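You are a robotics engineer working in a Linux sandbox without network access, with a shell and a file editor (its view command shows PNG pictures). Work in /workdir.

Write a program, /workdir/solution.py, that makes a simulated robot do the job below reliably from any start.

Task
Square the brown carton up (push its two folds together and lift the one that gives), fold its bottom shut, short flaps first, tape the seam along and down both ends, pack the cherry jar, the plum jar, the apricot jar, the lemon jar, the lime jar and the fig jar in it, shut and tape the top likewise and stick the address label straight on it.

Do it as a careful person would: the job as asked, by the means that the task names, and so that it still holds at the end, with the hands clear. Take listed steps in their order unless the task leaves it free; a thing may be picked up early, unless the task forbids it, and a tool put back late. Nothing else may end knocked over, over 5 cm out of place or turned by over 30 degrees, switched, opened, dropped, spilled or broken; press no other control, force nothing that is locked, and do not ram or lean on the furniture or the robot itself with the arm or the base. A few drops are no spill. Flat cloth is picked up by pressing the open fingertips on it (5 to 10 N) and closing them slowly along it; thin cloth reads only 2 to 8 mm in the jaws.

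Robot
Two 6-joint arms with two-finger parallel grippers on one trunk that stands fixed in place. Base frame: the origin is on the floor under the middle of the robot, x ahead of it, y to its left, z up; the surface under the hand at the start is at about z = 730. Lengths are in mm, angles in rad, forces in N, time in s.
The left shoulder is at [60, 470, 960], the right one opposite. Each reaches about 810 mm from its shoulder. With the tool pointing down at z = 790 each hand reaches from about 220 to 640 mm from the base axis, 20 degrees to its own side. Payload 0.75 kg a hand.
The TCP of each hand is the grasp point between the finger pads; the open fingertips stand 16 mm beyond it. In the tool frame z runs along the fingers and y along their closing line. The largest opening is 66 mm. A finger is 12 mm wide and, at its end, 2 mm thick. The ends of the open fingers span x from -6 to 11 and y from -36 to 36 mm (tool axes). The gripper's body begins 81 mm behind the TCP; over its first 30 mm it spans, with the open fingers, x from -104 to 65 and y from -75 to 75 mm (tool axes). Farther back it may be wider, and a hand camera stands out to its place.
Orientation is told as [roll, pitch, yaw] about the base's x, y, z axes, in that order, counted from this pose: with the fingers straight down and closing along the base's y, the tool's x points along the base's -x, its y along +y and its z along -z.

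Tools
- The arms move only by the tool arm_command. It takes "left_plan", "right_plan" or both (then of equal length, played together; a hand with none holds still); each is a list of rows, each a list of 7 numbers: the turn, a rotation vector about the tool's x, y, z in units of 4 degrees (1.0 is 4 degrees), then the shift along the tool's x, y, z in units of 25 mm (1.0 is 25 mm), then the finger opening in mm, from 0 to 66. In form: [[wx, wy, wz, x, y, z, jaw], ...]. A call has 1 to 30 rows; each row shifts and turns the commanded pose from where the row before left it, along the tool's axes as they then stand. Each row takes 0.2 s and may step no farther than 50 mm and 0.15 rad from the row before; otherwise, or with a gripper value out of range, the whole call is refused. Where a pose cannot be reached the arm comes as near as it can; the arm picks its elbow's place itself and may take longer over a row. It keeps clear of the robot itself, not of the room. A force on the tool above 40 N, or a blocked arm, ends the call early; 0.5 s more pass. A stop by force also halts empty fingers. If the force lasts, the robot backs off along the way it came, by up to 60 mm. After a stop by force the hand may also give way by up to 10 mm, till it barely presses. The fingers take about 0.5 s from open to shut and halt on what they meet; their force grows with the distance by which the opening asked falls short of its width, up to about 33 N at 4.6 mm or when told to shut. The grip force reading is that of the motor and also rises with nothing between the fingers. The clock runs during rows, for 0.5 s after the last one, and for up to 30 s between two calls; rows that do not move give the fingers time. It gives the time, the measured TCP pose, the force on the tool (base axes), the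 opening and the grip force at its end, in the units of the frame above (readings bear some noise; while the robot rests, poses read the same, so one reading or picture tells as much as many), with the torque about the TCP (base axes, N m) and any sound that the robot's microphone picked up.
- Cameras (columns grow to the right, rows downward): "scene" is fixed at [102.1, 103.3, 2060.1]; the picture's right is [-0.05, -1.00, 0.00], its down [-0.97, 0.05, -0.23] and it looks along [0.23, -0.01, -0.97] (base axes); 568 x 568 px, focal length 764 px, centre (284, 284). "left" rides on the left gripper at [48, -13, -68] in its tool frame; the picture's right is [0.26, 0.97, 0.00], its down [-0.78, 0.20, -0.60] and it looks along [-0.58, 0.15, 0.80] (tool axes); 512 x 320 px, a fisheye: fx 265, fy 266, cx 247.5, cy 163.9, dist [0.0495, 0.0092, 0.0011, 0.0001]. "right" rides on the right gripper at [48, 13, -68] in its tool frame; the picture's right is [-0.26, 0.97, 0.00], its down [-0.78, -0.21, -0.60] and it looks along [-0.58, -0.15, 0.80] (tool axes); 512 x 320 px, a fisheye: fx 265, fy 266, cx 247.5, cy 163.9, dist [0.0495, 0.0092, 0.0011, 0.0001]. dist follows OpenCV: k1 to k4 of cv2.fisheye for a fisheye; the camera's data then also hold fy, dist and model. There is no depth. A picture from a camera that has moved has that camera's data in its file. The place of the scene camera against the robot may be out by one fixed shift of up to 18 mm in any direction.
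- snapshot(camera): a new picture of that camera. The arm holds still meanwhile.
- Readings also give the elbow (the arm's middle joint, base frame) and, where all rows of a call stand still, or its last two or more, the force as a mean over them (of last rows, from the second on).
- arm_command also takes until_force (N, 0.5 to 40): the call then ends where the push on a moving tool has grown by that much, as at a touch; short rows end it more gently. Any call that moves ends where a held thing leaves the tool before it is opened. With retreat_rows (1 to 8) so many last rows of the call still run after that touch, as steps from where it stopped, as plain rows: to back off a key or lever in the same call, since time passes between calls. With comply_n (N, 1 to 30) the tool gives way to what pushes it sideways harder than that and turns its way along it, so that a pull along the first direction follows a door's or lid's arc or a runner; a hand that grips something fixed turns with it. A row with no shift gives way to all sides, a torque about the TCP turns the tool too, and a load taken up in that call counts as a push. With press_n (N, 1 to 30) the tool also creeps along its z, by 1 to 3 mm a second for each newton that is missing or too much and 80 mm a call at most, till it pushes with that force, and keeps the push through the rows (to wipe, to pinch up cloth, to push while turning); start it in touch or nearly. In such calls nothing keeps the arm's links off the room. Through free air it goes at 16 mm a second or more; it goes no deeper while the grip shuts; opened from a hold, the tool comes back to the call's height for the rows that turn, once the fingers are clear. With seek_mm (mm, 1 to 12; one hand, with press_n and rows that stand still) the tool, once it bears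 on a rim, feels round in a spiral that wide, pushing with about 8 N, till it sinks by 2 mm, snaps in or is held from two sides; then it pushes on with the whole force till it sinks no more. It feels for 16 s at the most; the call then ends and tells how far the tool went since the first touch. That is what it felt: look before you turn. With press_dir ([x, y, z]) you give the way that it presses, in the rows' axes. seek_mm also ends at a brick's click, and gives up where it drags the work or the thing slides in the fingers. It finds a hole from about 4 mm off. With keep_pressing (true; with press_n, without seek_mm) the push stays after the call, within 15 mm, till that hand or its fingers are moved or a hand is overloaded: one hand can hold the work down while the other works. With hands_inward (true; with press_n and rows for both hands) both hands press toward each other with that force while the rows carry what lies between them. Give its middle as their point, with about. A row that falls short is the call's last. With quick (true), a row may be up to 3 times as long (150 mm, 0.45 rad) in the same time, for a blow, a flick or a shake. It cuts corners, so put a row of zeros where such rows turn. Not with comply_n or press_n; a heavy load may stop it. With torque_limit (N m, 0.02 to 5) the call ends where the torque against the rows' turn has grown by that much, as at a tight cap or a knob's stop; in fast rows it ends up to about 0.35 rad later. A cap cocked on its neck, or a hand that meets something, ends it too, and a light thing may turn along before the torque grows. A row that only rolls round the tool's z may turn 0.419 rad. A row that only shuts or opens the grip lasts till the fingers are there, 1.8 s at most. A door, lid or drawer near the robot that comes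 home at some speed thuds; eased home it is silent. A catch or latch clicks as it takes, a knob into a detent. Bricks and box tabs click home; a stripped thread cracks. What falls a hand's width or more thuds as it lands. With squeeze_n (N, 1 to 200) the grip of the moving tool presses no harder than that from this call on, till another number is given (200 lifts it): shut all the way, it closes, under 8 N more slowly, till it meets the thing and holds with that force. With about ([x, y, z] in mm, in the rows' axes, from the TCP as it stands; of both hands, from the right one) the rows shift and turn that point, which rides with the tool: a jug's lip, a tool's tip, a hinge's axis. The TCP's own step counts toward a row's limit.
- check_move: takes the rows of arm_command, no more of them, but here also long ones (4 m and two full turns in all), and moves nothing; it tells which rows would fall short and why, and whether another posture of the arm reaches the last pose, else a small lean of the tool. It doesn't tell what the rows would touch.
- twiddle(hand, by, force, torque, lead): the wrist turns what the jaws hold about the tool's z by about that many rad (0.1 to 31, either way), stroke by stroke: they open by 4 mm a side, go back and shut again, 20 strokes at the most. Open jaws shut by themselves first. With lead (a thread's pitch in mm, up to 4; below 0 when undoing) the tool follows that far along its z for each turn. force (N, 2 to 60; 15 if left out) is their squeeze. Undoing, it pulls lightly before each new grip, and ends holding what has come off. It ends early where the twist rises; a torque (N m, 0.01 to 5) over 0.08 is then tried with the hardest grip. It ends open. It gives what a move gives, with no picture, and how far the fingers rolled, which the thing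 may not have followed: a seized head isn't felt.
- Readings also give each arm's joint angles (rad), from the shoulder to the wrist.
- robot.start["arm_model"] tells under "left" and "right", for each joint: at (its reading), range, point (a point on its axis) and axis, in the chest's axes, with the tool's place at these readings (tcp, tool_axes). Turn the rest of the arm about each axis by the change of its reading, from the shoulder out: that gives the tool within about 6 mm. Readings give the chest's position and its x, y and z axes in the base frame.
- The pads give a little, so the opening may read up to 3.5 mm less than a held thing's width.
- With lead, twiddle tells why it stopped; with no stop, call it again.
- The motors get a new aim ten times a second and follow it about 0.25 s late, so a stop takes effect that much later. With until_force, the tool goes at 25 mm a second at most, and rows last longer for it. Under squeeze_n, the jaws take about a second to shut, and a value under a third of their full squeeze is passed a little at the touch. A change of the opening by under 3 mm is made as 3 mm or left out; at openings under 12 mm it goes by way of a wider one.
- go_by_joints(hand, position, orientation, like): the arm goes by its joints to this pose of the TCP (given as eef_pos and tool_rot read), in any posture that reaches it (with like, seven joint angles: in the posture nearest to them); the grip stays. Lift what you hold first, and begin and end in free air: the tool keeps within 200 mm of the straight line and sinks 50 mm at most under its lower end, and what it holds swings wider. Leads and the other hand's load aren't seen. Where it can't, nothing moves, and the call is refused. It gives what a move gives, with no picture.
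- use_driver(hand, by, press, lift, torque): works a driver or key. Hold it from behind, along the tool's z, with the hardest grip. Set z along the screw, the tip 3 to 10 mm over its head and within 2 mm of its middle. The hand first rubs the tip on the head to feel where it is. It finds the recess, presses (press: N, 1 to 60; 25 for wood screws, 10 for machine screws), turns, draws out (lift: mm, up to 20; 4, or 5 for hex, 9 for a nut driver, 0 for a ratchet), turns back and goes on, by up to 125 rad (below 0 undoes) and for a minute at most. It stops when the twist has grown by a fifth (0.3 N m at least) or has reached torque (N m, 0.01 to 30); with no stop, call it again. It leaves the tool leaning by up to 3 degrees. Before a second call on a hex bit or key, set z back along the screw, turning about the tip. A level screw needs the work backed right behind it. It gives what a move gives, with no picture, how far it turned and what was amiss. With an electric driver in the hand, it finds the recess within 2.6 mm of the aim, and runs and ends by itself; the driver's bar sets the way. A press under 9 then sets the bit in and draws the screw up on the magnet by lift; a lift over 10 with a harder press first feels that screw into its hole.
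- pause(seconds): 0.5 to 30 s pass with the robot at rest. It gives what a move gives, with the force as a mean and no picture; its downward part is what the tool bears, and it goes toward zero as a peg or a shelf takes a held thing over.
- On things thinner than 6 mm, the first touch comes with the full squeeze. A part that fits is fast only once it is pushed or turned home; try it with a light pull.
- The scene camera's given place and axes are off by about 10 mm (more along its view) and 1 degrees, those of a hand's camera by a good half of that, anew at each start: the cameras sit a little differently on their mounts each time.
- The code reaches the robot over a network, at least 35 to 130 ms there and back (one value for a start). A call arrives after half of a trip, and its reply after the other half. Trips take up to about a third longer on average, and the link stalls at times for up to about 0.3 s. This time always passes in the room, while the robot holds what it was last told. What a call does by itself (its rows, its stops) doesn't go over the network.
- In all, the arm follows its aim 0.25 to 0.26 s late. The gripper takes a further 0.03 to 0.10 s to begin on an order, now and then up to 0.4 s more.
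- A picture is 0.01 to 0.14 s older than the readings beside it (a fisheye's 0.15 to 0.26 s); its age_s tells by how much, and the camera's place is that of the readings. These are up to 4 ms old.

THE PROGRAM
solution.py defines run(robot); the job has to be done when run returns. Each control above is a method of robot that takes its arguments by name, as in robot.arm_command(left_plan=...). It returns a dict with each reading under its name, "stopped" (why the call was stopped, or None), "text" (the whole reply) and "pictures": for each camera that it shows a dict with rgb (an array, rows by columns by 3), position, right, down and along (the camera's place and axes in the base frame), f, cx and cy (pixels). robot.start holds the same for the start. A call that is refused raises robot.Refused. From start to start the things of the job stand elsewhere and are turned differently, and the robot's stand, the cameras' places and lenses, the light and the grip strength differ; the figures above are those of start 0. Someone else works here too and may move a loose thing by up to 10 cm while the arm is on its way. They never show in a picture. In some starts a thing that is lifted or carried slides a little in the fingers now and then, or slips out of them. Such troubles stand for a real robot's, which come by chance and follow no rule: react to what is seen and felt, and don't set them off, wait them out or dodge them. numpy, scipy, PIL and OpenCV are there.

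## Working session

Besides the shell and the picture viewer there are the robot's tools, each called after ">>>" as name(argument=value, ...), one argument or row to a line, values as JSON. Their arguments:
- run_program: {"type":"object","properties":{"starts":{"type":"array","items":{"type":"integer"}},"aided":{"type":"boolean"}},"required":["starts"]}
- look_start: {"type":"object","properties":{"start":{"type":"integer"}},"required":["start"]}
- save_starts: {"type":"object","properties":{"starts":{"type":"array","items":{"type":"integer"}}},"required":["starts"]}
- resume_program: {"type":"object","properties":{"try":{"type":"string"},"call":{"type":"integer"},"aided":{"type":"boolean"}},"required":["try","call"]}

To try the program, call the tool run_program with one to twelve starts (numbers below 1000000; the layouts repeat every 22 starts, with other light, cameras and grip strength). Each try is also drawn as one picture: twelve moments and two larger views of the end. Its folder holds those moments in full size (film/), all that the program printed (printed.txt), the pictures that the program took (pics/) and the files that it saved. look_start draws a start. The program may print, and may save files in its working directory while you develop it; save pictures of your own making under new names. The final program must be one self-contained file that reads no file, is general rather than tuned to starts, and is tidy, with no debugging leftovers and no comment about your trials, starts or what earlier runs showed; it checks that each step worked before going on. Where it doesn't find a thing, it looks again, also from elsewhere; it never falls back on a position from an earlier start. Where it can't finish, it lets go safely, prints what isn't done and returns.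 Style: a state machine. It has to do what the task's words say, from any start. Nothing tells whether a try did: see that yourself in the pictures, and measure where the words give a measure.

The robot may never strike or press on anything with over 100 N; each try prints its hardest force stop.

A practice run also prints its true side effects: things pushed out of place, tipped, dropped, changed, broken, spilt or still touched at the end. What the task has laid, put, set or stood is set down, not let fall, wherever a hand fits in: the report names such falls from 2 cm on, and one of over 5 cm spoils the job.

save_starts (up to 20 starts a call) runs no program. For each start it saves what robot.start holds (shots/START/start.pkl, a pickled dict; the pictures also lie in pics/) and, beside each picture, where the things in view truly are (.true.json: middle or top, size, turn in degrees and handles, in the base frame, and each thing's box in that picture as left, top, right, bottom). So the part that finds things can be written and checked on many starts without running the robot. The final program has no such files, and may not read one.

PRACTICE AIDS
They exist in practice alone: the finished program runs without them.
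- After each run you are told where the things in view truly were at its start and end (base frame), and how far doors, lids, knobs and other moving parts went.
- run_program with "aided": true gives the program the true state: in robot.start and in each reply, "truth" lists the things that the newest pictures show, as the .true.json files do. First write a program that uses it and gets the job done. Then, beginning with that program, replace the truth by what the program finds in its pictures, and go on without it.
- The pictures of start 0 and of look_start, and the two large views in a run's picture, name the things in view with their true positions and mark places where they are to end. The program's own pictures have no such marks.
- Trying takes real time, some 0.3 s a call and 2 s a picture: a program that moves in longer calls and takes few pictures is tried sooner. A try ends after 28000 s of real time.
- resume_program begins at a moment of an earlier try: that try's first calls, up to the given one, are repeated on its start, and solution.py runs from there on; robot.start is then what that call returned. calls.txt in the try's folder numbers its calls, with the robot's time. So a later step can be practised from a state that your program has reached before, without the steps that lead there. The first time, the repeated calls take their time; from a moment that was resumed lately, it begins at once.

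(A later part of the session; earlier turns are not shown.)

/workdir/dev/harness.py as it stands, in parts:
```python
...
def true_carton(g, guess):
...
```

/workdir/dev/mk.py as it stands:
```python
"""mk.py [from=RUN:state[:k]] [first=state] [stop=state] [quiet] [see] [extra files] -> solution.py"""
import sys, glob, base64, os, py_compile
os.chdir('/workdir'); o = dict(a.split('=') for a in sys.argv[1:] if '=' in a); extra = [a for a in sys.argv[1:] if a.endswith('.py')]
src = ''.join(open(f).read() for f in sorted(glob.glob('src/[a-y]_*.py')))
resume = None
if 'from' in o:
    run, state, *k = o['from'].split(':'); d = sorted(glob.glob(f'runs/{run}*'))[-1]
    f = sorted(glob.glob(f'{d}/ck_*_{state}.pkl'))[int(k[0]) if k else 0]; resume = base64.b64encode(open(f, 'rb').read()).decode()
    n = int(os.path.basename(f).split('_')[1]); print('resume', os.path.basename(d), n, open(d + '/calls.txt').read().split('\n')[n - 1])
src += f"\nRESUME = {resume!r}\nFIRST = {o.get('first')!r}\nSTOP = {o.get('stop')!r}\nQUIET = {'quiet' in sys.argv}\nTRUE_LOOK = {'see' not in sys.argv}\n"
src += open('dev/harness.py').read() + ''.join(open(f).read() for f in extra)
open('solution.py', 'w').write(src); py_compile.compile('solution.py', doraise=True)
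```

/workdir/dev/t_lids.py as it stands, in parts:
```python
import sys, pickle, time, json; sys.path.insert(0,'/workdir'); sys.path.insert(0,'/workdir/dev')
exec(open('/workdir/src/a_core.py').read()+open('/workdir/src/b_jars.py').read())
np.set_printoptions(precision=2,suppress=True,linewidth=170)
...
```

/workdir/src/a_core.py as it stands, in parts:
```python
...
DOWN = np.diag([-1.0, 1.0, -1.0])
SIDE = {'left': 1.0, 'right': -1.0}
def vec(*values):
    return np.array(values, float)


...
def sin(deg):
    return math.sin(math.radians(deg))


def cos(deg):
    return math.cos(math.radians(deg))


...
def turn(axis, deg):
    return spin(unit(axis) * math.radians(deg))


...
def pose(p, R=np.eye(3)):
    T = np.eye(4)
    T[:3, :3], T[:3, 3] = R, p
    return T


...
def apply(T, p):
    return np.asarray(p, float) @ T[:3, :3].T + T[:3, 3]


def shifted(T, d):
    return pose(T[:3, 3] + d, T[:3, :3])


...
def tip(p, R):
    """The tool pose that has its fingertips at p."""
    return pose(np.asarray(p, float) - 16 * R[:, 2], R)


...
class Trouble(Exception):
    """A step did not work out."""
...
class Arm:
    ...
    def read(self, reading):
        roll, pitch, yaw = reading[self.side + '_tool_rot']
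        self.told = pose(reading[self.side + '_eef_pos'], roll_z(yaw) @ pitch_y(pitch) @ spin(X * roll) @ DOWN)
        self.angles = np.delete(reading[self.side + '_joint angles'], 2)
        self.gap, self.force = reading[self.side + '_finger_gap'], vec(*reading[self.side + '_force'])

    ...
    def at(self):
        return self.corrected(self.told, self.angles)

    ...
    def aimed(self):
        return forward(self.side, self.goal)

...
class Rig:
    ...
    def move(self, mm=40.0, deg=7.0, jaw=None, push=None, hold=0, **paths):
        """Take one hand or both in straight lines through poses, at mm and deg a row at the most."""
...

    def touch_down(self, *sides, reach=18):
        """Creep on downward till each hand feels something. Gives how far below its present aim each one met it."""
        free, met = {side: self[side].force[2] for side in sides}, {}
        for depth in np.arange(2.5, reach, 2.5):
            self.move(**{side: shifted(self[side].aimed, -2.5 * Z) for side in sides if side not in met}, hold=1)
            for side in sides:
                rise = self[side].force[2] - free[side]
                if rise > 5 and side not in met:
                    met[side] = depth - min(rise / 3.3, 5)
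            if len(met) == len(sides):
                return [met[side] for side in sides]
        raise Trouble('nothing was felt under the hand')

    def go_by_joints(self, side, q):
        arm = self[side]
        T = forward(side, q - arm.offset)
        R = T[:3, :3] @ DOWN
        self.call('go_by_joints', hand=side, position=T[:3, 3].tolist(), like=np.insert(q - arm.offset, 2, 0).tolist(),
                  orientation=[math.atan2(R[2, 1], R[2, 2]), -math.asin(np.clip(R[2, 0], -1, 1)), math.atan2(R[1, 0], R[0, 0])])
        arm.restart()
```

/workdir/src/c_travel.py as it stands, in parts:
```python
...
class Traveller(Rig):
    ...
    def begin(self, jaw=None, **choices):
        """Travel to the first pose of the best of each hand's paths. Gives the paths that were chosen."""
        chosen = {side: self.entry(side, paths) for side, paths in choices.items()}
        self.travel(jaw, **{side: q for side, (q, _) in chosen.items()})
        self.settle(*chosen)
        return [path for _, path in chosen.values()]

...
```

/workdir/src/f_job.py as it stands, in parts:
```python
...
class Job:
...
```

```bash
cd /workdir; python3 - <<'E'
import re
s=open('src/a_core.py').read()
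a=s.index("    def touch_down"); b=s.index("    def go_by_joints")
s=s[:a]+'''    def touch_down(self, *sides, reach=7):
        """Creep on downward, in steps, till each hand sinks no more. Gives how far below its present aim each one rests."""
        start, met = {side: self[side].aimed[2, 3] for side in sides}, {}
        for _ in range(reach):
            before = {side: self[side].at[2, 3] for side in sides if side not in met}
            self.move(**{side: shifted(self[side].aimed, -3 * Z) for side in before}, hold=1)
            for side, height in before.items():
                now = self[side].at[2, 3]
                if height - now < 1.2 and now - self[side].aimed[2, 3] > 2:
                    met[side] = start[side] - now
            if len(met) == len(sides):
                return [met[side] for side in sides]
        raise Trouble('nothing was felt under the hand')

'''+s[b:]
open('src/a_core.py','w').write(s)
E
cat > dev/q1.py <<'E'
def _try(self):
    rig = self.rig
    for ll, rl, rh, sq in ((10, 35, 1, 8), (25, 35, 1, 8), (0, 35, 1, 8), (10, 10, 3, 8), (25, 10, 3, 8), (40, 20, 3, 8), (40, 0, 3, 8), (25, 20, 1, 14)):
        c = true_carton(rig, self.carton); G = c.T
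        def hands(th, sq, up=0):
            wall = vec(0, -cos(th), sin(th)); R = G[:3, :3]
            return (tip(apply(G, (107 - sq) * Y), R @ turn(X, -ll) @ DOWN), tip(apply(G, (sq - 107) * Y + 150 * wall), R @ turn(X, rl) @ DOWN))
        L, R = hands(0, -16)
        rig.begin(0, left=[[shifted(L, 40 * Z), L]], right=[[shifted(R, 40 * Z), R]])
        rig.move(left=shifted(L, 6 * Z), right=shifted(R, 6 * Z), mm=15, hold=1)
        d = rig.touch_down(*SIDE); print(ll, rl, rh, sq, 'depth', np.round(d, 1))
        def go(th, sq, **k):
            L, R = hands(th, sq); rig.move(left=shifted(L, (5 - d[0]) * Z), right=shifted(R, (5 + rh - d[1]) * Z), **k)
        go(0, sq, mm=8, hold=1); self.note('sq')
        go(7, sq, mm=6, hold=1); self.note('7')
        go(14, sq, mm=6, hold=1); self.note('14')
        go(3, sq, mm=8); go(3, -14, mm=10)
        rig.move(left=shifted(rig['left'].aimed, 40 * Z), right=shifted(rig['right'].aimed, 40 * Z))
    return 'end'
Job.square = _try
E
python3 dev/mk.py from=042:slide first=square dev/q1.py
```

```text
resume 042_start0 41 41 58.4 s snapshot
```

>>> resume_program(
  try="042_start0",
  call=41,
  aided=true,
)

```text
start 0: the program ran to its end; ended at 149 s after 74 calls; force stops 1, the hardest at 46 N; side effects: pc gun is still touched; picture: runs/046_start0/film.png
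truly, at the start (base frame, mm): cherry jar middle [352.0, -91.0, 753.0], turned 42.0 degrees; brown carton inside top [357.0, 255.0, 808.0], turned -90.0 degrees; plum jar middle [296.0, -181.0, 753.0], turned 144.0 degrees; apricot jar middle [512.0, -121.0, 753.0], turned -179.0 degrees; lemon jar middle [577.0, 97.0, 753.0], turned -28.0 degrees; lime jar middle [504.0, -38.0, 753.0], turned -81.0 degrees; fig jar middle [438.0, -191.0, 753.0], turned 176.0 degrees; address label middle [624.0, -114.0, 805.0], turned -76.0 degrees; brown carton back wall middle [406.0, 105.0, 741.0], turned to 178.0 degrees (shut 90.0, open 0.0); brown carton back bottom flap middle [312.0, 105.0, 741.0], turned to 0.0 degrees (shut 90.0, open 0.0); brown carton right wall middle [406.0, 75.0, 734.0], turned to 2.0 degrees (shut 90.0, open 0.0); brown carton right bottom flap middle [316.0, 75.0, 734.0], turned to -0.0 degrees (shut 90.0, open 0.0); brown carton back top flap middle [500.0, 105.0, 741.0], turned to 0.0 degrees (shut 90.0, open 0.0); brown carton left wall middle [407.0, 285.0, 738.0], turned to 2.0 degrees (shut 90.0, open 0.0); brown carton front bottom flap middle [313.0, 255.0, 732.0], turned to 0.0 degrees (shut 90.0, open 0.0); brown carton left bottom flap middle [317.0, 285.0, 738.0], turned to 0.0 degrees (shut 90.0, open 0.0)
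truly, at the end (base frame, mm): cherry jar middle [281.0, -117.0, 753.0], turned 42.0 degrees; brown carton inside top [364.0, 264.0, 808.0], turned -92.0 degrees; plum jar middle [296.0, -181.0, 753.0], turned 144.0 degrees; apricot jar middle [512.0, -121.0, 753.0], turned -179.0 degrees; lemon jar middle [577.0, 97.0, 753.0], turned -28.0 degrees; lime jar middle [504.0, -38.0, 753.0], turned -81.0 degrees; fig jar middle [438.0, -191.0, 753.0], turned 176.0 degrees; address label middle [624.0, -114.0, 805.0], turned -76.0 degrees; red tape gun middle [430.0, 464.0, 759.0], turned -1.0 degrees; brown carton right wall middle [408.0, 83.0, 734.0], turned to 2.0 degrees (shut 90.0, open 0.0); brown carton left wall middle [415.0, 293.0, 738.0], turned to 2.0 degrees (shut 90.0, open 0.0); brown carton back wall middle [409.0, 113.0, 741.0], turned to 178.0 degrees (shut 90.0, open 0.0); brown carton left top flap middle [505.0, 290.0, 738.0], turned to 0.0 degrees (shut 90.0, open 0.0); brown carton right bottom flap middle [319.0, 86.0, 734.0], turned to -0.0 degrees (shut 90.0, open 0.0); brown carton left bottom flap middle [325.0, 296.0, 738.0], turned to 0.0 degrees (shut 90.0, open 0.0); brown carton back bottom flap middle [316.0, 116.0, 741.0], turned to 0.0 degrees (shut 90.0, open 0.0)
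truly, parts that move: brown carton back wall turns from 90 (shut) to 0 (open) degrees: 178 at the start, 178 to 178 on the way, 178 at the end; brown carton back bottom flap turns from 90 (shut) to 0 (open) degrees: 0 at the start, 0 to 0 on the way, 0 at the end; brown carton right wall turns from 90 (shut) to 0 (open) degrees: 2 at the start, 2 to 2 on the way, 2 at the end; brown carton right bottom flap turns from 90 (shut) to 0 (open) degrees: -0 at the start, -0 to -0 on the way, -0 at the end; brown carton back top flap turns from 90 (shut) to 0 (open) degrees: 0 at the start, 0 to 0 on the way, 0 at the end; brown carton left wall turns from 90 (shut) to 0 (open) degrees: 2 at the start, 2 to 2 on the way, 2 at the end; brown carton front bottom flap turns from 90 (shut) to 0 (open) degrees: 0 at the start, 0 to 0.1 on the way, 0.1 at the end; brown carton left bottom flap turns from 90 (shut) to 0 (open) degrees: 0 at the start, 0 to 0 on the way, 0 at the end
square @41
10 35 1 8 depth [5.3 3.6]
  [71] sq L e[4,7,4] 0d F[-3,11,-1] g0 R e[6,-5,2] 1d F[-7,-15,5] g0 L[410,260,0,2] t[-0.0,1.0,0.0]
  [73] 7 L e[5,5,4] 1d F[-2,11,-4] g0 R e[6,-7,-5] 1d F[5,-5,-5] g0 L[410,258,0,2] t[-0.03,1.0,0.0]
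  [75] 14 L e[6,5,4] 1d F[-1,11,-3] g0 R e[8,-10,-5] 1d F[-1,-11,-4] g0 L[411,259,0,2] t[-0.08,1.0,0.01]
25 35 1 8 depth [0.  3.5]
  [87] sq L e[3,6,0] 1d F[-2,9,0] g0 R e[2,-5,0] 0d F[-10,-18,10] g0 L[411,258,-1,2] t[-0.0,1.0,-0.01]
  [89] 7 L e[3,5,0] 1d F[-3,7,0] g0 R e[2,-6,-8] 1d F[3,-3,-5] g0 L[412,257,-1,2] t[-0.03,1.0,-0.01]
  [91] 14 L e[3,4,0] 1d F[-3,10,0] g0 R e[3,-9,-10] 1d F[-1,-11,-3] g0 L[412,258,-1,2] t[-0.07,1.0,-0.01]
0 35 1 8 depth [5.5 3.7]
  [103] sq L e[0,13,1] 1d F[-10,17,13] g0 R e[1,-1,0] 0d F[-6,-10,5] g0 L[413,260,-2,2] t[-0.01,1.0,0.0]
  [104] 7 L e[0,12,1] 1d F[-10,14,13] g0 R e[1,-2,-5] 1d F[3,-1,-4] g0 L[413,260,-2,2] t[-0.04,1.0,0.0]
  [106] 14 L e[1,11,1] 1d F[-10,15,13] g0 R e[1,-5,-7] 1d F[-1,-6,-3] g0 L[413,259,-2,2] t[-0.09,1.0,0.0]
10 10 3 8 depth [5.5 3.9]
  [120] sq L e[2,8,1] 1d F[-5,12,5] g0 R e[4,-7,-1] 2d F[-9,-19,6] g0 L[414,260,-1,2] t[-0.01,1.0,-0.0]
  [121] 7 L e[3,7,2] 1d F[-4,12,6] g0 R e[6,-9,-8] 2d F[6,-1,-4] g0 L[415,260,-1,2] t[-0.04,1.0,-0.01]
  [123] 14 L e[3,7,1] 1d F[-4,11,5] g0 R e[5,-11,-10] 2d F[-1,-9,-4] g0 L[415,260,-1,2] t[-0.08,1.0,-0.0]
25 10 3 8 depth [-3.8  4.1]
  [139] sq L e[2,-1,1] 0d F[4,1,-4] g0 R e[0,0,5] 0d F[-6,-9,1] g0 L[415,266,-2,2] t[-0.01,1.0,0.0]
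  [140] 7 L e[2,-1,1] 0d F[4,-1,-3] g0 R e[-2,0,0] 0d F[-1,-1,-3] g0 L[415,266,-2,2] t[-0.01,1.0,0.0]
  [142] 14 L e[2,-2,1] 0d F[3,0,-4] g0 R e[-2,0,1] 0d F[1,-2,-4] g0 L[415,266,-2,2] t[-0.01,1.0,0.0]
  note: ['stopped in row 4 (left hand): the force on the tool passed its limit at 46 N (the readings are from after the stop); the commanded pose is now the mea']
TROUBLE a move was cut short: stopped in row 4 (left hand): the force on the tool passed its limit at 46 N (the readings are from after the stop); the commanded pose is now the measured one [1386, 380, 404]
  [149] at L e[-1,0,1] 0d F[2,1,5] g0 R e[0,0,1] 0d F[2,3,-3] g0 L[415,266,-2,2] t[-0.01,1.0,-0.0]
```

```bash
cd /workdir; tail -n +13 runs/007*/printed.txt | cut -c1-150; cat runs/045_start0/calls.txt | tail -18; ls runs/007*/pics runs/012*/pics; cat shots/0/pics/000_scene.true.json | head -c 2500
```

```text
[15] th16 | L [407, 360, 748] e[1, -1, 3] 0.6d F[-3, 5, 3] g0 | R [404, -11, 757] e[-2, -12, -25] 2.6d F[-1, -6, -4] g0
      carton[407, 251, 736]y-92t2 gun[409, 472, 759]y-2t0 inside[358, 255, 812]y-92t k=178 l=2 lb=0 lt=0 r=2 rb=-0
[17] th25 | L [408, 362, 748] e[2, 1, 3] 0.5d F[-2, 8, 4] g0 | R [409, -8, 776] e[3, -16, -27] 3.0d F[-1, -10, -3] g0
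      carton[409, 253, 741]y-91t5 gun[409, 472, 759]y-2t0 inside[359, 261, 818]y-91t k=178 l=2 lb=0 lt=0 r=2 rb=-0
[19] th35 | L [409, 366, 748] e[3, 5, 3] 0.7d F[-3, 12, 5] g0 | R [418, -1, 798] e[12, -23, -28] 3.4d F[0, -16, -2] g0
      carton[412, 257, 747]y-90t9 gun[409, 472, 759]y-2t0 inside[362, 269, 823]y-90t k=178 l=2 lb=0 lt=0 r=2 rb=-0
[21] th45 | L [410, 367, 748] e[4, 7, 3] 0.8d F[-1, 12, 3] g0 | R [416, 23, 826] e[10, -14, -20] 2.3d F[0, -11, 0] g0
      carton[411, 257, 732]y-90t0 gun[409, 472, 759]y-2t0 inside[362, 257, 808]y-90t k=144 l=36 lb=0 lt=0 r=36 rb=-0
[22] th55 | L [408, 361, 748] e[2, 1, 3] 0.5d F[-2, 4, 1] g0 | R [412, 52, 862] e[6, -5, 0] 0.7d F[-5, -9, 1] g0
      carton[409, 250, 732]y-91t0 gun[409, 472, 759]y-2t0 inside[359, 250, 809]y-91t k=124 l=56 lb=0 lt=0 r=56 rb=-0
[26] released | L [408, 358, 748] e[2, -3, 3] 0.7d F[-2, 1, 2] g0 | R [402, -32, 846] e[-4, 1, -16] 1.8d F[6, 6, -3] g0
      carton[406, 204, 743]y-92t6 gun[409, 472, 759]y-2t0 inside[357, 214, 819]y-92t k=151 kt=0 l=29 lb=0 r=29 rb=-0 rt=-0
[29] later | L [408, 357, 748] e[2, -3, 3] 0.7d F[-2, 1, 1] g0 | R [402, -33, 846] e[-4, 0, -15] 1.7d F[4, 5, -3] g0
      carton[406, 203, 743]y-92t6 gun[409, 472, 759]y-2t0 inside[357, 214, 819]y-92t k=151 kt=0 l=29 r=29 rb=-0 rt=-0
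39 56.0 s arm_command
40 58.3 s arm_command
41 58.4 s snapshot
42 61.6 s arm_command
43 62.5 s arm_command
44 63.5 s arm_command
45 64.5 s arm_command
46 66.2 s arm_command
47 67.2 s arm_command
48 68.2 s arm_command
49 69.3 s arm_command
50 70.3 s arm_command
51 71.3 s arm_command
52 72.8 s arm_command
53 75.1 s arm_command
54 77.1 s arm_command
55 79.8 s arm_command
56 79.9 s snapshot
runs/007_start0/pics:
000_left.json
000_left.png
000_right.json
000_right.png
000_scene.json
000_scene.png
007_scene.json
007_scene.png
008_left.json
008_left.png
009_right.json
009_right.png
021_scene.json
021_scene.png
022_right.json
022_right.png
024_scene.json
024_scene.png

runs/012_start0/pics:
000_left.json
000_left.png
000_right.json
000_right.png
000_scene.json
000_scene.png
003_scene.json
003_scene.png
015_scene.json
015_scene.png
019_scene.json
019_scene.png
{"time_s": 0.0, "things": [{"name": "cherry jar", "centre": [352.0, -91.0, 753.0], "size": [48.0, 48.0, 46.0], "yaw": 42.0, "tilt": 0, "foot_top_z": [730.0, 776.0], "box": [379, 291, 410, 323]}, {"name": "brown carton inside", "top": [357.0, 255.0, 808.0], "size": [198.0, 138.0], "yaw": -90.0}, {"name": "plum jar", "centre": [296.0, -181.0, 753.0], "size": [48.0, 48.0, 46.0], "yaw": 144.0, "tilt": 0, "foot_top_z": [730.0, 776.0], "box": [434, 321, 467, 352]}, {"name": "apricot jar", "centre": [512.0, -121.0, 753.0], "size": [48.0, 48.0, 46.0], "yaw": -179.0, "tilt": 0, "foot_top_z": [730.0, 776.0], "box": [388, 201, 418, 234]}, {"name": "lemon jar", "centre": [577.0, 97.0, 753.0], "size": [48.0, 48.0, 46.0], "yaw": -28.0, "tilt": 0, "foot_top_z": [730.0, 776.0], "box": [264, 173, 291, 206]}, {"name": "lime jar", "centre": [504.0, -38.0, 753.0], "size": [48.0, 48.0, 46.0], "yaw": -81.0, "tilt": 0, "foot_top_z": [730.0, 776.0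], "box": [342, 208, 371, 241]}, {"name": "fig jar", "centre": [438.0, -191.0, 753.0], "size": [48.0, 48.0, 46.0], "yaw": 176.0, "tilt": 0, "foot_top_z": [730.0, 776.0], "box": [440, 247, 463, 264]}, {"name": "address label", "centre": [624.0, -114.0, 805.0], "size": [76.0, 114.0, 0.0], "yaw": -76.0, "tilt": 0, "foot_top_z": [804.0, 806.0], "box": [366, 111, 429, 182]}, {"name": "brown carton back wall", "centre": [406.0, 105.0, 741.0], "moves": "turns", "axis": [-1.0, 0.0, 0.0], "pivot": [406.0, 0.0, 739.0], "now": 178.0, "shut_open": [90.0, 0.0], "box": [218, 250, 342, 320]}, {"name": "brown carton back bottom flap", "centre": [312.0, 105.0, 741.0], "handles": [[282.0, 72.0, 741.0]], "moves": "turns", "axis": [0.0, -1.0, 0.0], "pivot": [350.0, 105.0, 741.0], "now": 0.0, "shut_open": [90.0, 0.0], "box": [221, 313, 342, 363]}, {"name": "brown carton right wall", "centre": [406.0, 75.0, 734.0], "moves": "turns", "axis": [-1.0, 0.0, 0.0], "pivot": [406.0, 150.0, 733.0], "now": 2.0, "shut_open": [90.0, 0.0]}, {"name": "brown carton right bottom flap", "centre": [316.0, 75.0, 734.0], "handles": [[286.0, 99.0, 734.0]], "moves": "turns", "axis": [0.0, 1.0, -0.03], "pivot": [354.0, 75.0, 734.0], "now": -0.0, "shut_open": [90.0, 0.0]}, {"name": "brown carton back top flap", "centre": [500.0, 105.0, 741.0], "handles": [[530.0, 105.0, 741.0]], "moves": "turns", "axis": [0.0, 1.0, 0.0], "pivot": [462.0, 105.0, 741.0], "now": 0.0, "shut_open": [90.0, 0.0], "box": [251, 210, 335, 253]}, {"name": "brown carton left wall", "centre": [407.0, 285.0, 738.
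```

```bash
cd /workdir; cat > dev/q1.py <<'E'
def _try(self):
    rig = self.rig
    V = (('y', 10, 'y', 35, 1, -45), ('y', 22, 'y', 35, 1, 0), ('x', 9, 'y', 35, 1, 0), ('y', 10, 'y', 35, 6, 0), ('y', 22, 'y', 35, 6, 0), ('x', 9, 'y', 5, 3, 0), ('y', 22, 'y', 5, 3, 0), ('x', 9, 'x', 20, 3, 0), ('x', 4, 'y', 35, 1, 0))
    for lk, ll, rk, rl, rh, carry in V:
        c = true_carton(rig, self.carton); G = c.T
        RL = turn(X, -ll) @ (DOWN if lk == 'y' else turn(Z, 90) @ DOWN); RR = turn(X, rl) @ (DOWN if rk == 'y' else turn(Z, -90) @ DOWN)
        def hands(th, sq, dy=0):
            wall = vec(0, -cos(th), sin(th)); R = G[:3, :3]
            return (tip(apply(G, (107 + dy - sq + 6 * (lk == 'x')) * Y), R @ RL), tip(apply(G, (sq + dy - 107 - 6 * (rk == 'x')) * Y + 150 * wall), R @ RR))
        L, R = hands(0, -16)
        rig.begin(0, left=[[shifted(L, 40 * Z), L]], right=[[shifted(R, 40 * Z), R]])
        rig.move(left=shifted(L, 8 * Z), right=shifted(R, 8 * Z), mm=15, hold=1)
        d = rig.touch_down(*SIDE); print(lk, ll, rk, rl, rh, 'depth', np.round(d, 1))
        def go(th, sq, dy=0, **k):
            L, R = hands(th, sq, dy); rig.move(left=shifted(L, (7 - d[0]) * Z), right=shifted(R, (7 + rh - d[1]) * Z), **k)
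        try:
            go(0, 6, mm=8, hold=1)
            if carry: go(0, 6, carry, mm=8, hold=1)
            for sq in (7, 11, 15, 19, 23):
                go(5 + sq / 4, sq, carry, mm=6, hold=1); c = true_carton(rig, self.carton)
                print(f"   {sq}: F {rig.F['left'][1]:.0f} {rig.F['right'][1]:.0f} zL {(rig['left'].at - rig['left'].aimed)[2,3]:.0f} th {c.opening:.0f} tilt {-57 * c.tilt[0]:.0f}", end=';')
                if c.opening > 4: break
            print()
        except Trouble as e: print(e)
        go(2, 4, carry, mm=8); go(2, -14, carry, mm=10)
        rig.move(left=shifted(rig['left'].aimed, 40 * Z), right=shifted(rig['right'].aimed, 40 * Z))
        if true_carton(rig, self.carton).opening > 4: print('stays open', true_carton(rig, self.carton).opening)
    return 'end'
Job.square = _try
E
python3 dev/mk.py from=042:slide first=square dev/q1.py
```

```text
resume 042_start0 41 41 58.4 s snapshot
```

>>> resume_program(
  try="042_start0",
  call=41,
  aided=true,
)

```text
start 0: the program ran to its end; ended at 236 s after 147 calls; force stops 2, the hardest at 41 N; side effects: none; picture: runs/047_start0/film.png
truly, at the start (base frame, mm): cherry jar middle [352.0, -91.0, 753.0], turned 42.0 degrees; brown carton inside top [357.0, 255.0, 808.0], turned -90.0 degrees; plum jar middle [296.0, -181.0, 753.0], turned 144.0 degrees; apricot jar middle [512.0, -121.0, 753.0], turned -179.0 degrees; lemon jar middle [577.0, 97.0, 753.0], turned -28.0 degrees; lime jar middle [504.0, -38.0, 753.0], turned -81.0 degrees; fig jar middle [438.0, -191.0, 753.0], turned 176.0 degrees; address label middle [624.0, -114.0, 805.0], turned -76.0 degrees; brown carton back wall middle [406.0, 105.0, 741.0], turned to 178.0 degrees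 (shut 90.0, open 0.0); brown carton back bottom flap middle [312.0, 105.0, 741.0], turned to 0.0 degrees (shut 90.0, open 0.0); brown carton right wall middle [406.0, 75.0, 734.0], turned to 2.0 degrees (shut 90.0, open 0.0); brown carton right bottom flap middle [316.0, 75.0, 734.0], turned to -0.0 degrees (shut 90.0, open 0.0); brown carton back top flap middle [500.0, 105.0, 741.0], turned to 0.0 degrees (shut 90.0, open 0.0); brown carton left wall middle [407.0, 285.0, 738.0], turned to 2.0 degrees (shut 90.0, open 0.0); brown carton front bottom flap middle [313.0, 255.0, 732.0], turned to 0.0 degrees (shut 90.0, open 0.0); brown carton left bottom flap middle [317.0, 285.0, 738.0], turned to 0.0 degrees (shut 90.0, open 0.0)
truly, at the end (base frame, mm): cherry jar middle [281.0, -117.0, 753.0], turned 42.0 degrees; brown carton inside top [362.0, 176.0, 808.0], turned -88.0 degrees; plum jar middle [296.0, -181.0, 753.0], turned 144.0 degrees; apricot jar middle [515.0, -142.0, 753.0], turned 173.0 degrees; lemon jar middle [578.0, 97.0, 753.0], turned -29.0 degrees; lime jar middle [510.0, -95.0, 753.0], turned -77.0 degrees; fig jar middle [444.0, -185.0, 753.0], turned 177.0 degrees; address label middle [624.0, -114.0, 805.0], turned -76.0 degrees; brown carton right wall middle [418.0, -3.0, 734.0], turned to 2.0 degrees (shut 90.0, open 0.0); brown carton left wall middle [410.0, 208.0, 738.0], turned to 2.0 degrees (shut 90.0, open 0.0); brown carton back wall middle [417.0, 28.0, 741.0], turned to 178.0 degrees (shut 90.0, open 0.0); brown carton right bottom flap middle [328.0, -6.0, 734.0], turned to -0.0 degrees (shut 90.0, open 0.0); red tape gun middle [409.0, 472.0, 759.0], turned -2.0 degrees; brown carton left top flap middle [500.0, 211.0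, 738.0], turned to 0.0 degrees (shut 90.0, open 0.0); brown carton back bottom flap middle [323.0, 24.0, 741.0], turned to 0.0 degrees (shut 90.0, open 0.0); brown carton back top flap middle [510.0, 31.0, 741.0], turned to 0.0 degrees (shut 90.0, open 0.0)
truly, parts that move: brown carton back wall turns from 90 (shut) to 0 (open) degrees: 178 at the start, 171.3 to 178 on the way, 178 at the end; brown carton back bottom flap turns from 90 (shut) to 0 (open) degrees: 0 at the start, 0 to 0 on the way, 0 at the end; brown carton right wall turns from 90 (shut) to 0 (open) degrees: 2 at the start, 2 to 2 on the way, 2 at the end; brown carton right bottom flap turns from 90 (shut) to 0 (open) degrees: -0 at the start, -0 to -0 on the way, -0 at the end; brown carton back top flap turns from 90 (shut) to 0 (open) degrees: 0 at the start, 0 to 0 on the way, 0 at the end; brown carton left wall turns from 90 (shut) to 0 (open) degrees: 2 at the start, 2 to 8.7 on the way, 2 at the end; brown carton front bottom flap turns from 90 (shut) to 0 (open) degrees: 0 at the start, 0 to 0 on the way, 0 at the end; brown carton left bottom flap turns from 90 (shut) to 0 (open) degrees: 0 at the start, 0 to 0 on the way, 0 at the end
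square @41
y 10 y 35 1 depth [7.5 5.6]
   7: F 8 0 zL 3 th 2 tilt 3;   11: F 13 -14 zL 2 th 2 tilt 3;   15: F 20 -21 zL 2 th 2 tilt 4;   19: F 24 -24 zL 2 th 2 tilt 4;   23: F 28 -30 zL 2 th 2 tilt 4;
y 22 y 35 1 depth [7. 4.]
   7: F 10 -8 zL 2 th 2 tilt 2;   11: F 13 -13 zL 2 th 2 tilt 2;   15: F 18 -19 zL 2 th 2 tilt 2;   19: F 23 -24 zL 2 th 2 tilt 3;   23: F 28 -28 zL 2 th 2 tilt 3;
x 9 y 35 1 depth [ 7.2 -2.7]
   7: F 11 -8 zL 1 th 2 tilt 1;   11: F 15 -12 zL 1 th 2 tilt 1;   15: F 21 -18 zL 1 th 9 tilt -1;
y 10 y 35 6 depth [ 7.3 -4.1]
   7: F 3 -2 zL 1 th 2 tilt 0;   11: F 3 -1 zL 1 th 2 tilt 0;   15: F 3 -2 zL 1 th 2 tilt 0;   19: F 4 -3 zL 1 th 2 tilt 0;   23: F 5 -5 zL 1 th 2 tilt 0;
y 22 y 35 6 depth [  7.3 -10.7]
  note: ['stopped in row 5 (left hand): the force on the tool passed its limit at 41 N (the readings are from after the stop); the commanded pose is now the mea']
a move was cut short: stopped in row 5 (left hand): the force on the tool passed its limit at 41 N (the readings are from after the stop); the commanded pose is now the measured one
x 9 y 5 3 depth [7.1 6.1]
   7: F 9 -8 zL 1 th 2 tilt 2;   11: F 14 -14 zL 1 th 2 tilt 3;   15: F 18 -22 zL 1 th 2 tilt 3;   19: F 22 -21 zL 1 th 2 tilt 3;   23: F 26 -28 zL 1 th 2 tilt 3;
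y 22 y 5 3 depth [6.9 5.9]
  note: ['stopped in row 4 (left hand): the force on the tool passed its limit at 40 N (the readings are from after the stop); the commanded pose is now the mea']
a move was cut short: stopped in row 4 (left hand): the force on the tool passed its limit at 40 N (the readings are from after the stop); the commanded pose is now the measured one
x 9 x 20 3 depth [7.4 5.3]
   7: F 9 -7 zL 2 th 2 tilt 3;   11: F 11 -12 zL 1 th 2 tilt 3;   15: F 17 -19 zL 1 th 2 tilt 4;   19: F 21 -23 zL 1 th 2 tilt 4;   23: F 25 -27 zL 1 th 2 tilt 3;
x 4 y 35 1 depth [  7.6 -11.6]
   7: F 3 0 zL 1 th 2 tilt 0;   11: F 5 -1 zL 1 th 2 tilt 0;   15: F 4 -4 zL 2 th 2 tilt 0;   19: F 6 -2 zL 1 th 2 tilt 0;   23: F 5 -3 zL 1 th 2 tilt 0;
```

```bash
cd /workdir; cat > dev/q1.py <<'E'
def _try(self):
    rig = self.rig
    V = (('x', 9, 35, 12), ('x', 9, 35, 8), ('x', 9, 35, 16), ('y', 10, 35, 12), ('x', 14, 35, 12), ('x', 4, 35, 12), ('x', 9, 25, 17), ('x', 9, 35, 10), ('x', 9, 35, 14))
    for lk, ll, rl, gap in V:
        c = true_carton(rig, self.carton); G = c.T; carry = (240 - G[1, 3])
        RL = turn(X, -ll) @ (DOWN if lk == 'y' else turn(Z, 90) @ DOWN); RR = turn(X, rl) @ DOWN
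        def hands(th, sq, dy=0):
            wall = vec(0, -cos(th), sin(th)); R = G[:3, :3]; h = gap / 2 + 2
            return (tip(apply(G, (107 + dy - sq + 6 * (lk == 'x')) * Y), R @ RL), tip(apply(G, (sq + dy - 105 - h * cos(rl)) * Y + 150 * wall + h * sin(rl) * Z), R @ RR))
        L, R = hands(0, -14)
        rig.begin({'left': 0, 'right': gap}, left=[[shifted(L, 30 * Z), L]], right=[[shifted(R, 30 * Z), R]])
        rig.move(left=shifted(L, 8 * Z), right=shifted(R, 8 * Z), mm=15, hold=1)
        d = rig.touch_down(*SIDE); print(lk, ll, rl, gap, 'depth', np.round(d, 1), 'gap', rig['right'].gap)
        def go(th, sq, dy=0, **k):
            L, R = hands(th, sq, dy); rig.move(left=shifted(L, (7 - d[0]) * Z), right=shifted(R, (7 - d[1]) * Z), **k)
        try:
            go(0, 6, mm=8, hold=1); print(f"   zR {(rig['right'].at - rig['right'].aimed)[2,3]:.0f}", end='')
            for sq in (7, 11, 15, 19, 23):
                go(5 + sq / 4, sq, mm=6, hold=1); c = true_carton(rig, self.carton)
                print(f" {sq}: F {rig.F['left'][1]:.0f} {rig.F['right'][1]:.0f} th {c.opening:.0f} t {-57 * c.tilt[0]:.0f}", end=';')
                if c.opening > 4: break
            print()
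        except Trouble as e: print(e)
        go(2, 4, mm=8); go(2, 4, carry, mm=10); go(2, -14, carry, mm=10)
        rig.move(left=shifted(rig['left'].aimed, 30 * Z), right=shifted(rig['right'].aimed, 30 * Z))
        if true_carton(rig, self.carton).opening > 4: print('stays open', true_carton(rig, self.carton).opening)
    return 'end'
Job.square = _try
E
python3 dev/mk.py from=042:slide first=square dev/q1.py
```

```text
resume 042_start0 41 41 58.4 s snapshot
```

>>> resume_program(
  try="042_start0",
  call=41,
  aided=true,
)

```text
start 0: the program ran to its end; ended at 242 s after 161 calls; force stops 0; side effects: pc carton right is still touched; picture: runs/048_start0/film.png
truly, at the start (base frame, mm): cherry jar middle [352.0, -91.0, 753.0], turned 42.0 degrees; brown carton inside top [357.0, 255.0, 808.0], turned -90.0 degrees; plum jar middle [296.0, -181.0, 753.0], turned 144.0 degrees; apricot jar middle [512.0, -121.0, 753.0], turned -179.0 degrees; lemon jar middle [577.0, 97.0, 753.0], turned -28.0 degrees; lime jar middle [504.0, -38.0, 753.0], turned -81.0 degrees; fig jar middle [438.0, -191.0, 753.0], turned 176.0 degrees; address label middle [624.0, -114.0, 805.0], turned -76.0 degrees; brown carton back wall middle [406.0, 105.0, 741.0], turned to 178.0 degrees (shut 90.0, open 0.0); brown carton back bottom flap middle [312.0, 105.0, 741.0], turned to 0.0 degrees (shut 90.0, open 0.0); brown carton right wall middle [406.0, 75.0, 734.0], turned to 2.0 degrees (shut 90.0, open 0.0); brown carton right bottom flap middle [316.0, 75.0, 734.0], turned to -0.0 degrees (shut 90.0, open 0.0); brown carton back top flap middle [500.0, 105.0, 741.0], turned to 0.0 degrees (shut 90.0, open 0.0); brown carton left wall middle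 [407.0, 285.0, 738.0], turned to 2.0 degrees (shut 90.0, open 0.0); brown carton front bottom flap middle [313.0, 255.0, 732.0], turned to 0.0 degrees (shut 90.0, open 0.0); brown carton left bottom flap middle [317.0, 285.0, 738.0], turned to 0.0 degrees (shut 90.0, open 0.0)
truly, at the end (base frame, mm): cherry jar middle [281.0, -117.0, 753.0], turned 42.0 degrees; brown carton inside top [408.0, 237.0, 819.0], turned -104.0 degrees; plum jar middle [296.0, -181.0, 753.0], turned 144.0 degrees; apricot jar middle [513.0, -142.0, 753.0], turned -170.0 degrees; lemon jar middle [590.0, 98.0, 753.0], turned -39.0 degrees; lime jar middle [498.0, -97.0, 753.0], turned -93.0 degrees; fig jar middle [438.0, -191.0, 753.0], turned 176.0 degrees; address label middle [624.0, -114.0, 805.0], turned -76.0 degrees; brown carton right wall middle [411.0, 44.0, 763.0], turned to 2.0 degrees (shut 90.0, open 0.0); red tape gun middle [409.0, 472.0, 759.0], turned -2.0 degrees; brown carton back wall middle [419.0, 74.0, 766.0], turned to 178.0 degrees (shut 90.0, open 0.0); brown carton left wall middle [462.0, 248.0, 746.0], turned to 2.0 degrees (shut 90.0, open 0.0); brown carton right top flap middle [499.0, 23.0, 763.0], turned to 0.2 degrees (shut 90.0, open 0.0); brown carton right bottom flap middle [324.0, 66.0, 764.0], turned to 0.3 degrees (shut 90.0, open 0.0); brown carton left bottom flap middle [375.0, 269.0, 746.0], turned to -0.0 degrees (shut 90.0, open 0.0); brown carton back top flap middle [510.0, 51.0, 767.0], turned to -0.8 degrees (shut 90.0, open 0.0)
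truly, parts that move: brown carton back wall turns from 90 (shut) to 0 (open) degrees: 178 at the start, 172 to 178 on the way, 178 at the end; brown carton back bottom flap turns from 90 (shut) to 0 (open) degrees: 0 at the start, 0 to 0 on the way, 0 at the end; brown carton right wall turns from 90 (shut) to 0 (open) degrees: 2 at the start, 2 to 2 on the way, 2 at the end; brown carton right bottom flap turns from 90 (shut) to 0 (open) degrees: -0 at the start, -0 to 0.3 on the way, 0.3 at the end; brown carton back top flap turns from 90 (shut) to 0 (open) degrees: 0 at the start, -1.4 to 0 on the way, -0.8 at the end; brown carton left wall turns from 90 (shut) to 0 (open) degrees: 2 at the start, 2 to 8 on the way, 2 at the end; brown carton front bottom flap turns from 90 (shut) to 0 (open) degrees: 0 at the start, 0 to 0.5 on the way, 0.4 at the end; brown carton left bottom flap turns from 90 (shut) to 0 (open) degrees: 0 at the start, 0 to 0 on the way, -0 at the end
square @41
x 9 35 12 depth [7.3 6.3] gap 11.6
   zR 1 7: F 9 -7 th 2 t 2; 11: F 13 -13 th 2 t 2; 15: F 17 -20 th 8 t 0;
x 9 35 8 depth [7.3 6.3] gap 7.2
   zR 1 7: F 11 -8 th 2 t 2; 11: F 15 -16 th 2 t 2; 15: F 19 -20 th 2 t 2; 19: F 23 -23 th 2 t 3; 23: F 27 -29 th 2 t 3;
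x 9 35 16 depth [7.1 5.8] gap 16.4
   zR 1 7: F 9 -9 th 2 t 3; 11: F 14 -15 th 2 t 3; 15: F 18 -19 th 2 t 3; 19: F 23 -24 th 2 t 4; 23: F 28 -32 th 2 t 4;
y 10 35 12 depth [7.4 6. ] gap 12.4
   zR 1 7: F 8 -7 th 2 t 2; 11: F 13 -11 th 2 t 3; 15: F 17 -19 th 2 t 3; 19: F 21 -21 th 2 t 3; 23: F 24 -28 th 2 t 3;
x 14 35 12 depth [6.7 5.9] gap 12.4
   zR 1 7: F 11 -6 th 2 t 3; 11: F 12 -13 th 2 t 3; 15: F 18 -20 th 2 t 3; 19: F 22 -27 th 2 t 3; 23: F 26 -31 th 2 t 3;
x 4 35 12 depth [7.4 6.2] gap 12.4
   zR 1 7: F 10 -10 th 2 t 2; 11: F 14 -14 th 2 t 3; 15: F 19 -22 th 2 t 3; 19: F 22 -27 th 2 t 3; 23: F 25 -27 th 2 t 3;
x 9 25 17 depth [7.4 6.1] gap 17.6
   zR 1 7: F 7 -6 th 3 t 2; 11: F 10 -14 th 3 t 2; 15: F 15 -19 th 5 t 1;
x 9 35 10 depth [7.  5.8] gap 10.4
   zR 1 7: F 4 -6 th 2 t 2; 11: F 10 -12 th 2 t 2; 15: F 14 -18 th 2 t 3; 19: F 18 -23 th 2 t 3; 23: F 21 -26 th 2 t 2;
x 9 35 14 depth [7.2 6.1] gap 14.0
   zR 1 7: F 7 -7 th 2 t 2; 11: F 10 -12 th 2 t 3; 15: F 15 -18 th 2 t 3; 19: F 19 -25 th 2 t 3; 23: F 22 -27 th 2 t 3;
```

```bash
cd /workdir; cat > dev/q1.py <<'E'
def _try(self):
    rig = self.rig
    V = [(ll, 28, gap) for ll in (9, 17, 13) for gap in (12, 15, 18, 13.5, 16.5)]
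    last = None
    for ll, rl, gap in V:
        c = true_carton(rig, self.carton); G = c.T; home = pose([400, 252, 730])
        def hands(th, sq, G):
            wall = vec(0, -cos(th), sin(th)); R = G[:3, :3]; h = gap / 2 + 2
            return (tip(apply(G, (113 - sq) * Y + 6 * sin(ll) * Z), R @ turn(X, -ll) @ turn(Z, 90) @ DOWN), tip(apply(G, (sq - 105 - h * cos(rl)) * Y + 150 * wall + h * sin(rl) * Z), R @ turn(X, rl) @ DOWN))
        L, R = hands(0, -10, G)
        if last is None: rig.begin({'left': 0, 'right': gap}, left=[[shifted(L, 30 * Z), L]], right=[[shifted(R, 30 * Z), R]])
        rig.move(left=shifted(L, 20 * Z), right=shifted(R, 20 * Z), mm=15, jaw={'right': 25}); last = 1
        rig.move(left=shifted(L, 5 * Z), right=shifted(R, 5 * Z), mm=15, hold=1, jaw={'right': gap})
        d = rig.touch_down(*SIDE); print(ll, rl, 'gap', rig['right'].gap, 'h %.1f' % ((rig['right'].gap + 4) * sin(rl)), 'd', np.round(d, 1), end='')
        def go(th, sq, G=G, **k):
            L, R = hands(th, sq, G); rig.move(left=shifted(L, (4 - d[0]) * Z), right=shifted(R, (4 - d[1]) * Z), **k)
        try:
            go(0, 5, mm=8, hold=1)
            for sq in (10, 15, 19):
                go(3 + sq / 4, sq, mm=6, hold=1); c = true_carton(rig, self.carton)
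                print(f" F{rig.F['left'][1]:.0f},{-rig.F['right'][1]:.0f} th{c.opening:.1f} t{-57 * c.tilt[0]:.0f} g{rig['right'].gap:.0f}", end=';')
                if c.opening > 4.5: break
            print()
        except Trouble as e: print(e)
        go(3, 4, mm=8); go(3, 4, home, mm=10); go(0, 2, home, mm=10); go(0, -12, home, mm=6)
    return 'end'
Job.square = _try
E
python3 dev/mk.py from=042:slide first=square dev/q1.py
```

```text
resume 042_start0 41 41 58.4 s snapshot
```

>>> resume_program(
  try="042_start0",
  call=41,
  aided=true,
)

```text
start 0: the program ran to its end; ended at 282 s after 197 calls; force stops 0; side effects: pc carton back is still touched; picture: runs/049_start0/film.png
truly, at the start (base frame, mm): cherry jar middle [352.0, -91.0, 753.0], turned 42.0 degrees; brown carton inside top [357.0, 255.0, 808.0], turned -90.0 degrees; plum jar middle [296.0, -181.0, 753.0], turned 144.0 degrees; apricot jar middle [512.0, -121.0, 753.0], turned -179.0 degrees; lemon jar middle [577.0, 97.0, 753.0], turned -28.0 degrees; lime jar middle [504.0, -38.0, 753.0], turned -81.0 degrees; fig jar middle [438.0, -191.0, 753.0], turned 176.0 degrees; address label middle [624.0, -114.0, 805.0], turned -76.0 degrees; brown carton back wall middle [406.0, 105.0, 741.0], turned to 178.0 degrees (shut 90.0, open 0.0); brown carton back bottom flap middle [312.0, 105.0, 741.0], turned to 0.0 degrees (shut 90.0, open 0.0); brown carton right wall middle [406.0, 75.0, 734.0], turned to 2.0 degrees (shut 90.0, open 0.0); brown carton right bottom flap middle [316.0, 75.0, 734.0], turned to -0.0 degrees (shut 90.0, open 0.0); brown carton back top flap middle [500.0, 105.0, 741.0], turned to 0.0 degrees (shut 90.0, open 0.0); brown carton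 left wall middle [407.0, 285.0, 738.0], turned to 2.0 degrees (shut 90.0, open 0.0); brown carton front bottom flap middle [313.0, 255.0, 732.0], turned to 0.0 degrees (shut 90.0, open 0.0); brown carton left bottom flap middle [317.0, 285.0, 738.0], turned to 0.0 degrees (shut 90.0, open 0.0)
truly, at the end (base frame, mm): cherry jar middle [281.0, -117.0, 753.0], turned 42.0 degrees; brown carton inside top [352.0, 236.0, 809.0], turned -91.0 degrees; plum jar middle [296.0, -181.0, 753.0], turned 144.0 degrees; apricot jar middle [512.0, -121.0, 753.0], turned -179.0 degrees; lemon jar middle [577.0, 97.0, 753.0], turned -28.0 degrees; lime jar middle [503.0, -61.0, 753.0], turned -82.0 degrees; fig jar middle [438.0, -191.0, 753.0], turned 176.0 degrees; address label middle [624.0, -114.0, 805.0], turned -76.0 degrees; brown carton right wall middle [397.0, 55.0, 735.0], turned to 2.0 degrees (shut 90.0, open 0.0); red tape gun middle [409.0, 472.0, 759.0], turned -2.0 degrees; brown carton left wall middle [402.0, 265.0, 738.0], turned to 2.0 degrees (shut 90.0, open 0.0); brown carton back wall middle [398.0, 85.0, 741.0], turned to 178.0 degrees (shut 90.0, open 0.0); brown carton right top flap middle [487.0, 53.0, 735.0], turned to 0.3 degrees (shut 90.0, open 0.0); brown carton right bottom flap middle [307.0, 58.0, 735.0], turned to 0.4 degrees (shut 90.0, open 0.0); brown carton left bottom flap middle [312.0, 268.0, 738.0], turned to -0.0 degrees (shut 90.0, open 0.0); brown carton left top flap middle [492.0, 263.0, 738.0], turned to 0.0 degrees (shut 90.0, open 0.0)
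truly, parts that move: brown carton back wall turns from 90 (shut) to 0 (open) degrees: 178 at the start, 173 to 178 on the way, 178 at the end; brown carton back bottom flap turns from 90 (shut) to 0 (open) degrees: 0 at the start, 0 to 0 on the way, 0 at the end; brown carton right wall turns from 90 (shut) to 0 (open) degrees: 2 at the start, 2 to 2 on the way, 2 at the end; brown carton right bottom flap turns from 90 (shut) to 0 (open) degrees: -0 at the start, -0 to 0.4 on the way, 0.4 at the end; brown carton back top flap turns from 90 (shut) to 0 (open) degrees: 0 at the start, 0 to 0 on the way, 0 at the end; brown carton left wall turns from 90 (shut) to 0 (open) degrees: 2 at the start, 2 to 7.1 on the way, 2 at the end; brown carton front bottom flap turns from 90 (shut) to 0 (open) degrees: 0 at the start, 0 to 0.4 on the way, 0.4 at the end; brown carton left bottom flap turns from 90 (shut) to 0 (open) degrees: 0 at the start, 0 to 0 on the way, -0 at the end
square @41
9 28 gap 12.0 h 7.5 d [5.  3.1] F13,9 th2.0 t1 g10; F18,20 th4.4 t0 g10; F22,26 th5.5 t0 g9;
9 28 gap 14.8 h 8.8 d [5.1 3.3] F12,11 th2.0 t1 g13; F19,19 th4.4 t0 g12; F22,25 th5.8 t0 g12;
9 28 gap 18.0 h 10.3 d [5.3 3.3] F12,11 th2.0 t1 g16; F17,18 th5.0 t0 g16;
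9 28 gap 13.6 h 8.3 d [5.2 3. ] F15,11 th2.0 t0 g12; F19,20 th2.0 t1 g12; F24,25 th5.8 t-1 g11;
9 28 gap 16.8 h 9.8 d [5.2 3. ] F12,11 th2.0 t1 g15; F19,19 th5.2 t0 g15;
17 28 gap 12.0 h 7.5 d [5.7 3.2] F11,12 th2.0 t1 g10; F17,19 th2.0 t1 g10; F23,26 th5.8 t0 g9;
17 28 gap 14.8 h 8.8 d [5.5 2.3] F11,12 th2.0 t1 g14; F17,19 th3.9 t1 g13; F22,26 th6.4 t0 g12;
17 28 gap 18.0 h 10.3 d [5.3 3.1] F11,10 th2.0 t1 g16; F16,19 th2.3 t2 g16; F21,25 th7.0 t0 g15;
17 28 gap 13.6 h 8.3 d [5.5 2.7] F13,12 th2.0 t1 g12; F19,18 th2.0 t1 g12; F23,25 th5.0 t0 g11;
17 28 gap 16.8 h 9.8 d [5.4 3. ] F12,12 th2.0 t1 g15; F17,19 th3.7 t1 g15; F24,26 th6.6 t0 g14;
13 28 gap 12.0 h 7.5 d [5.3 3.2] F12,10 th2.0 t0 g10; F18,20 th2.0 t1 g10; F24,27 th6.8 t-1 g9;
13 28 gap 14.8 h 8.8 d [5.4 1.7] F12,11 th2.0 t1 g14; F17,18 th5.1 t0 g13;
13 28 gap 18.0 h 10.3 d [5.2 3.2] F13,11 th2.0 t1 g16; F17,18 th4.5 t0 g16; F23,25 th5.8 t0 g15;
13 28 gap 14.0 h 8.5 d [5.5 2.9] F13,13 th2.0 t1 g12; F18,20 th4.2 t0 g12; F23,27 th5.6 t0 g11;
13 28 gap 16.8 h 9.8 d [5.3 2.9] F12,11 th2.0 t1 g15; F18,18 th4.7 t0 g15;
```

```bash
cd /workdir; sed -i 's/V = \[.*/V = [(ll, rl, gap) for ll in (10, 18) for rl, gap in ((28, 15), (28, 17), (35, 12), (22, 20), (28, 13))]/; s/(113 - sq) \* Y + 6 \* sin(ll) \* Z), R @ turn(X, -ll) @ turn(Z, 90) @ DOWN)/(108 - sq) * Y), R @ turn(X, -ll) @ DOWN)/; s/pose(\[400, 252, 730\])/pose([390, 256, 730])/' dev/q1.py; python3 dev/mk.py from=042:slide first=square dev/q1.py
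```

```text
resume 042_start0 41 41 58.4 s snapshot
```

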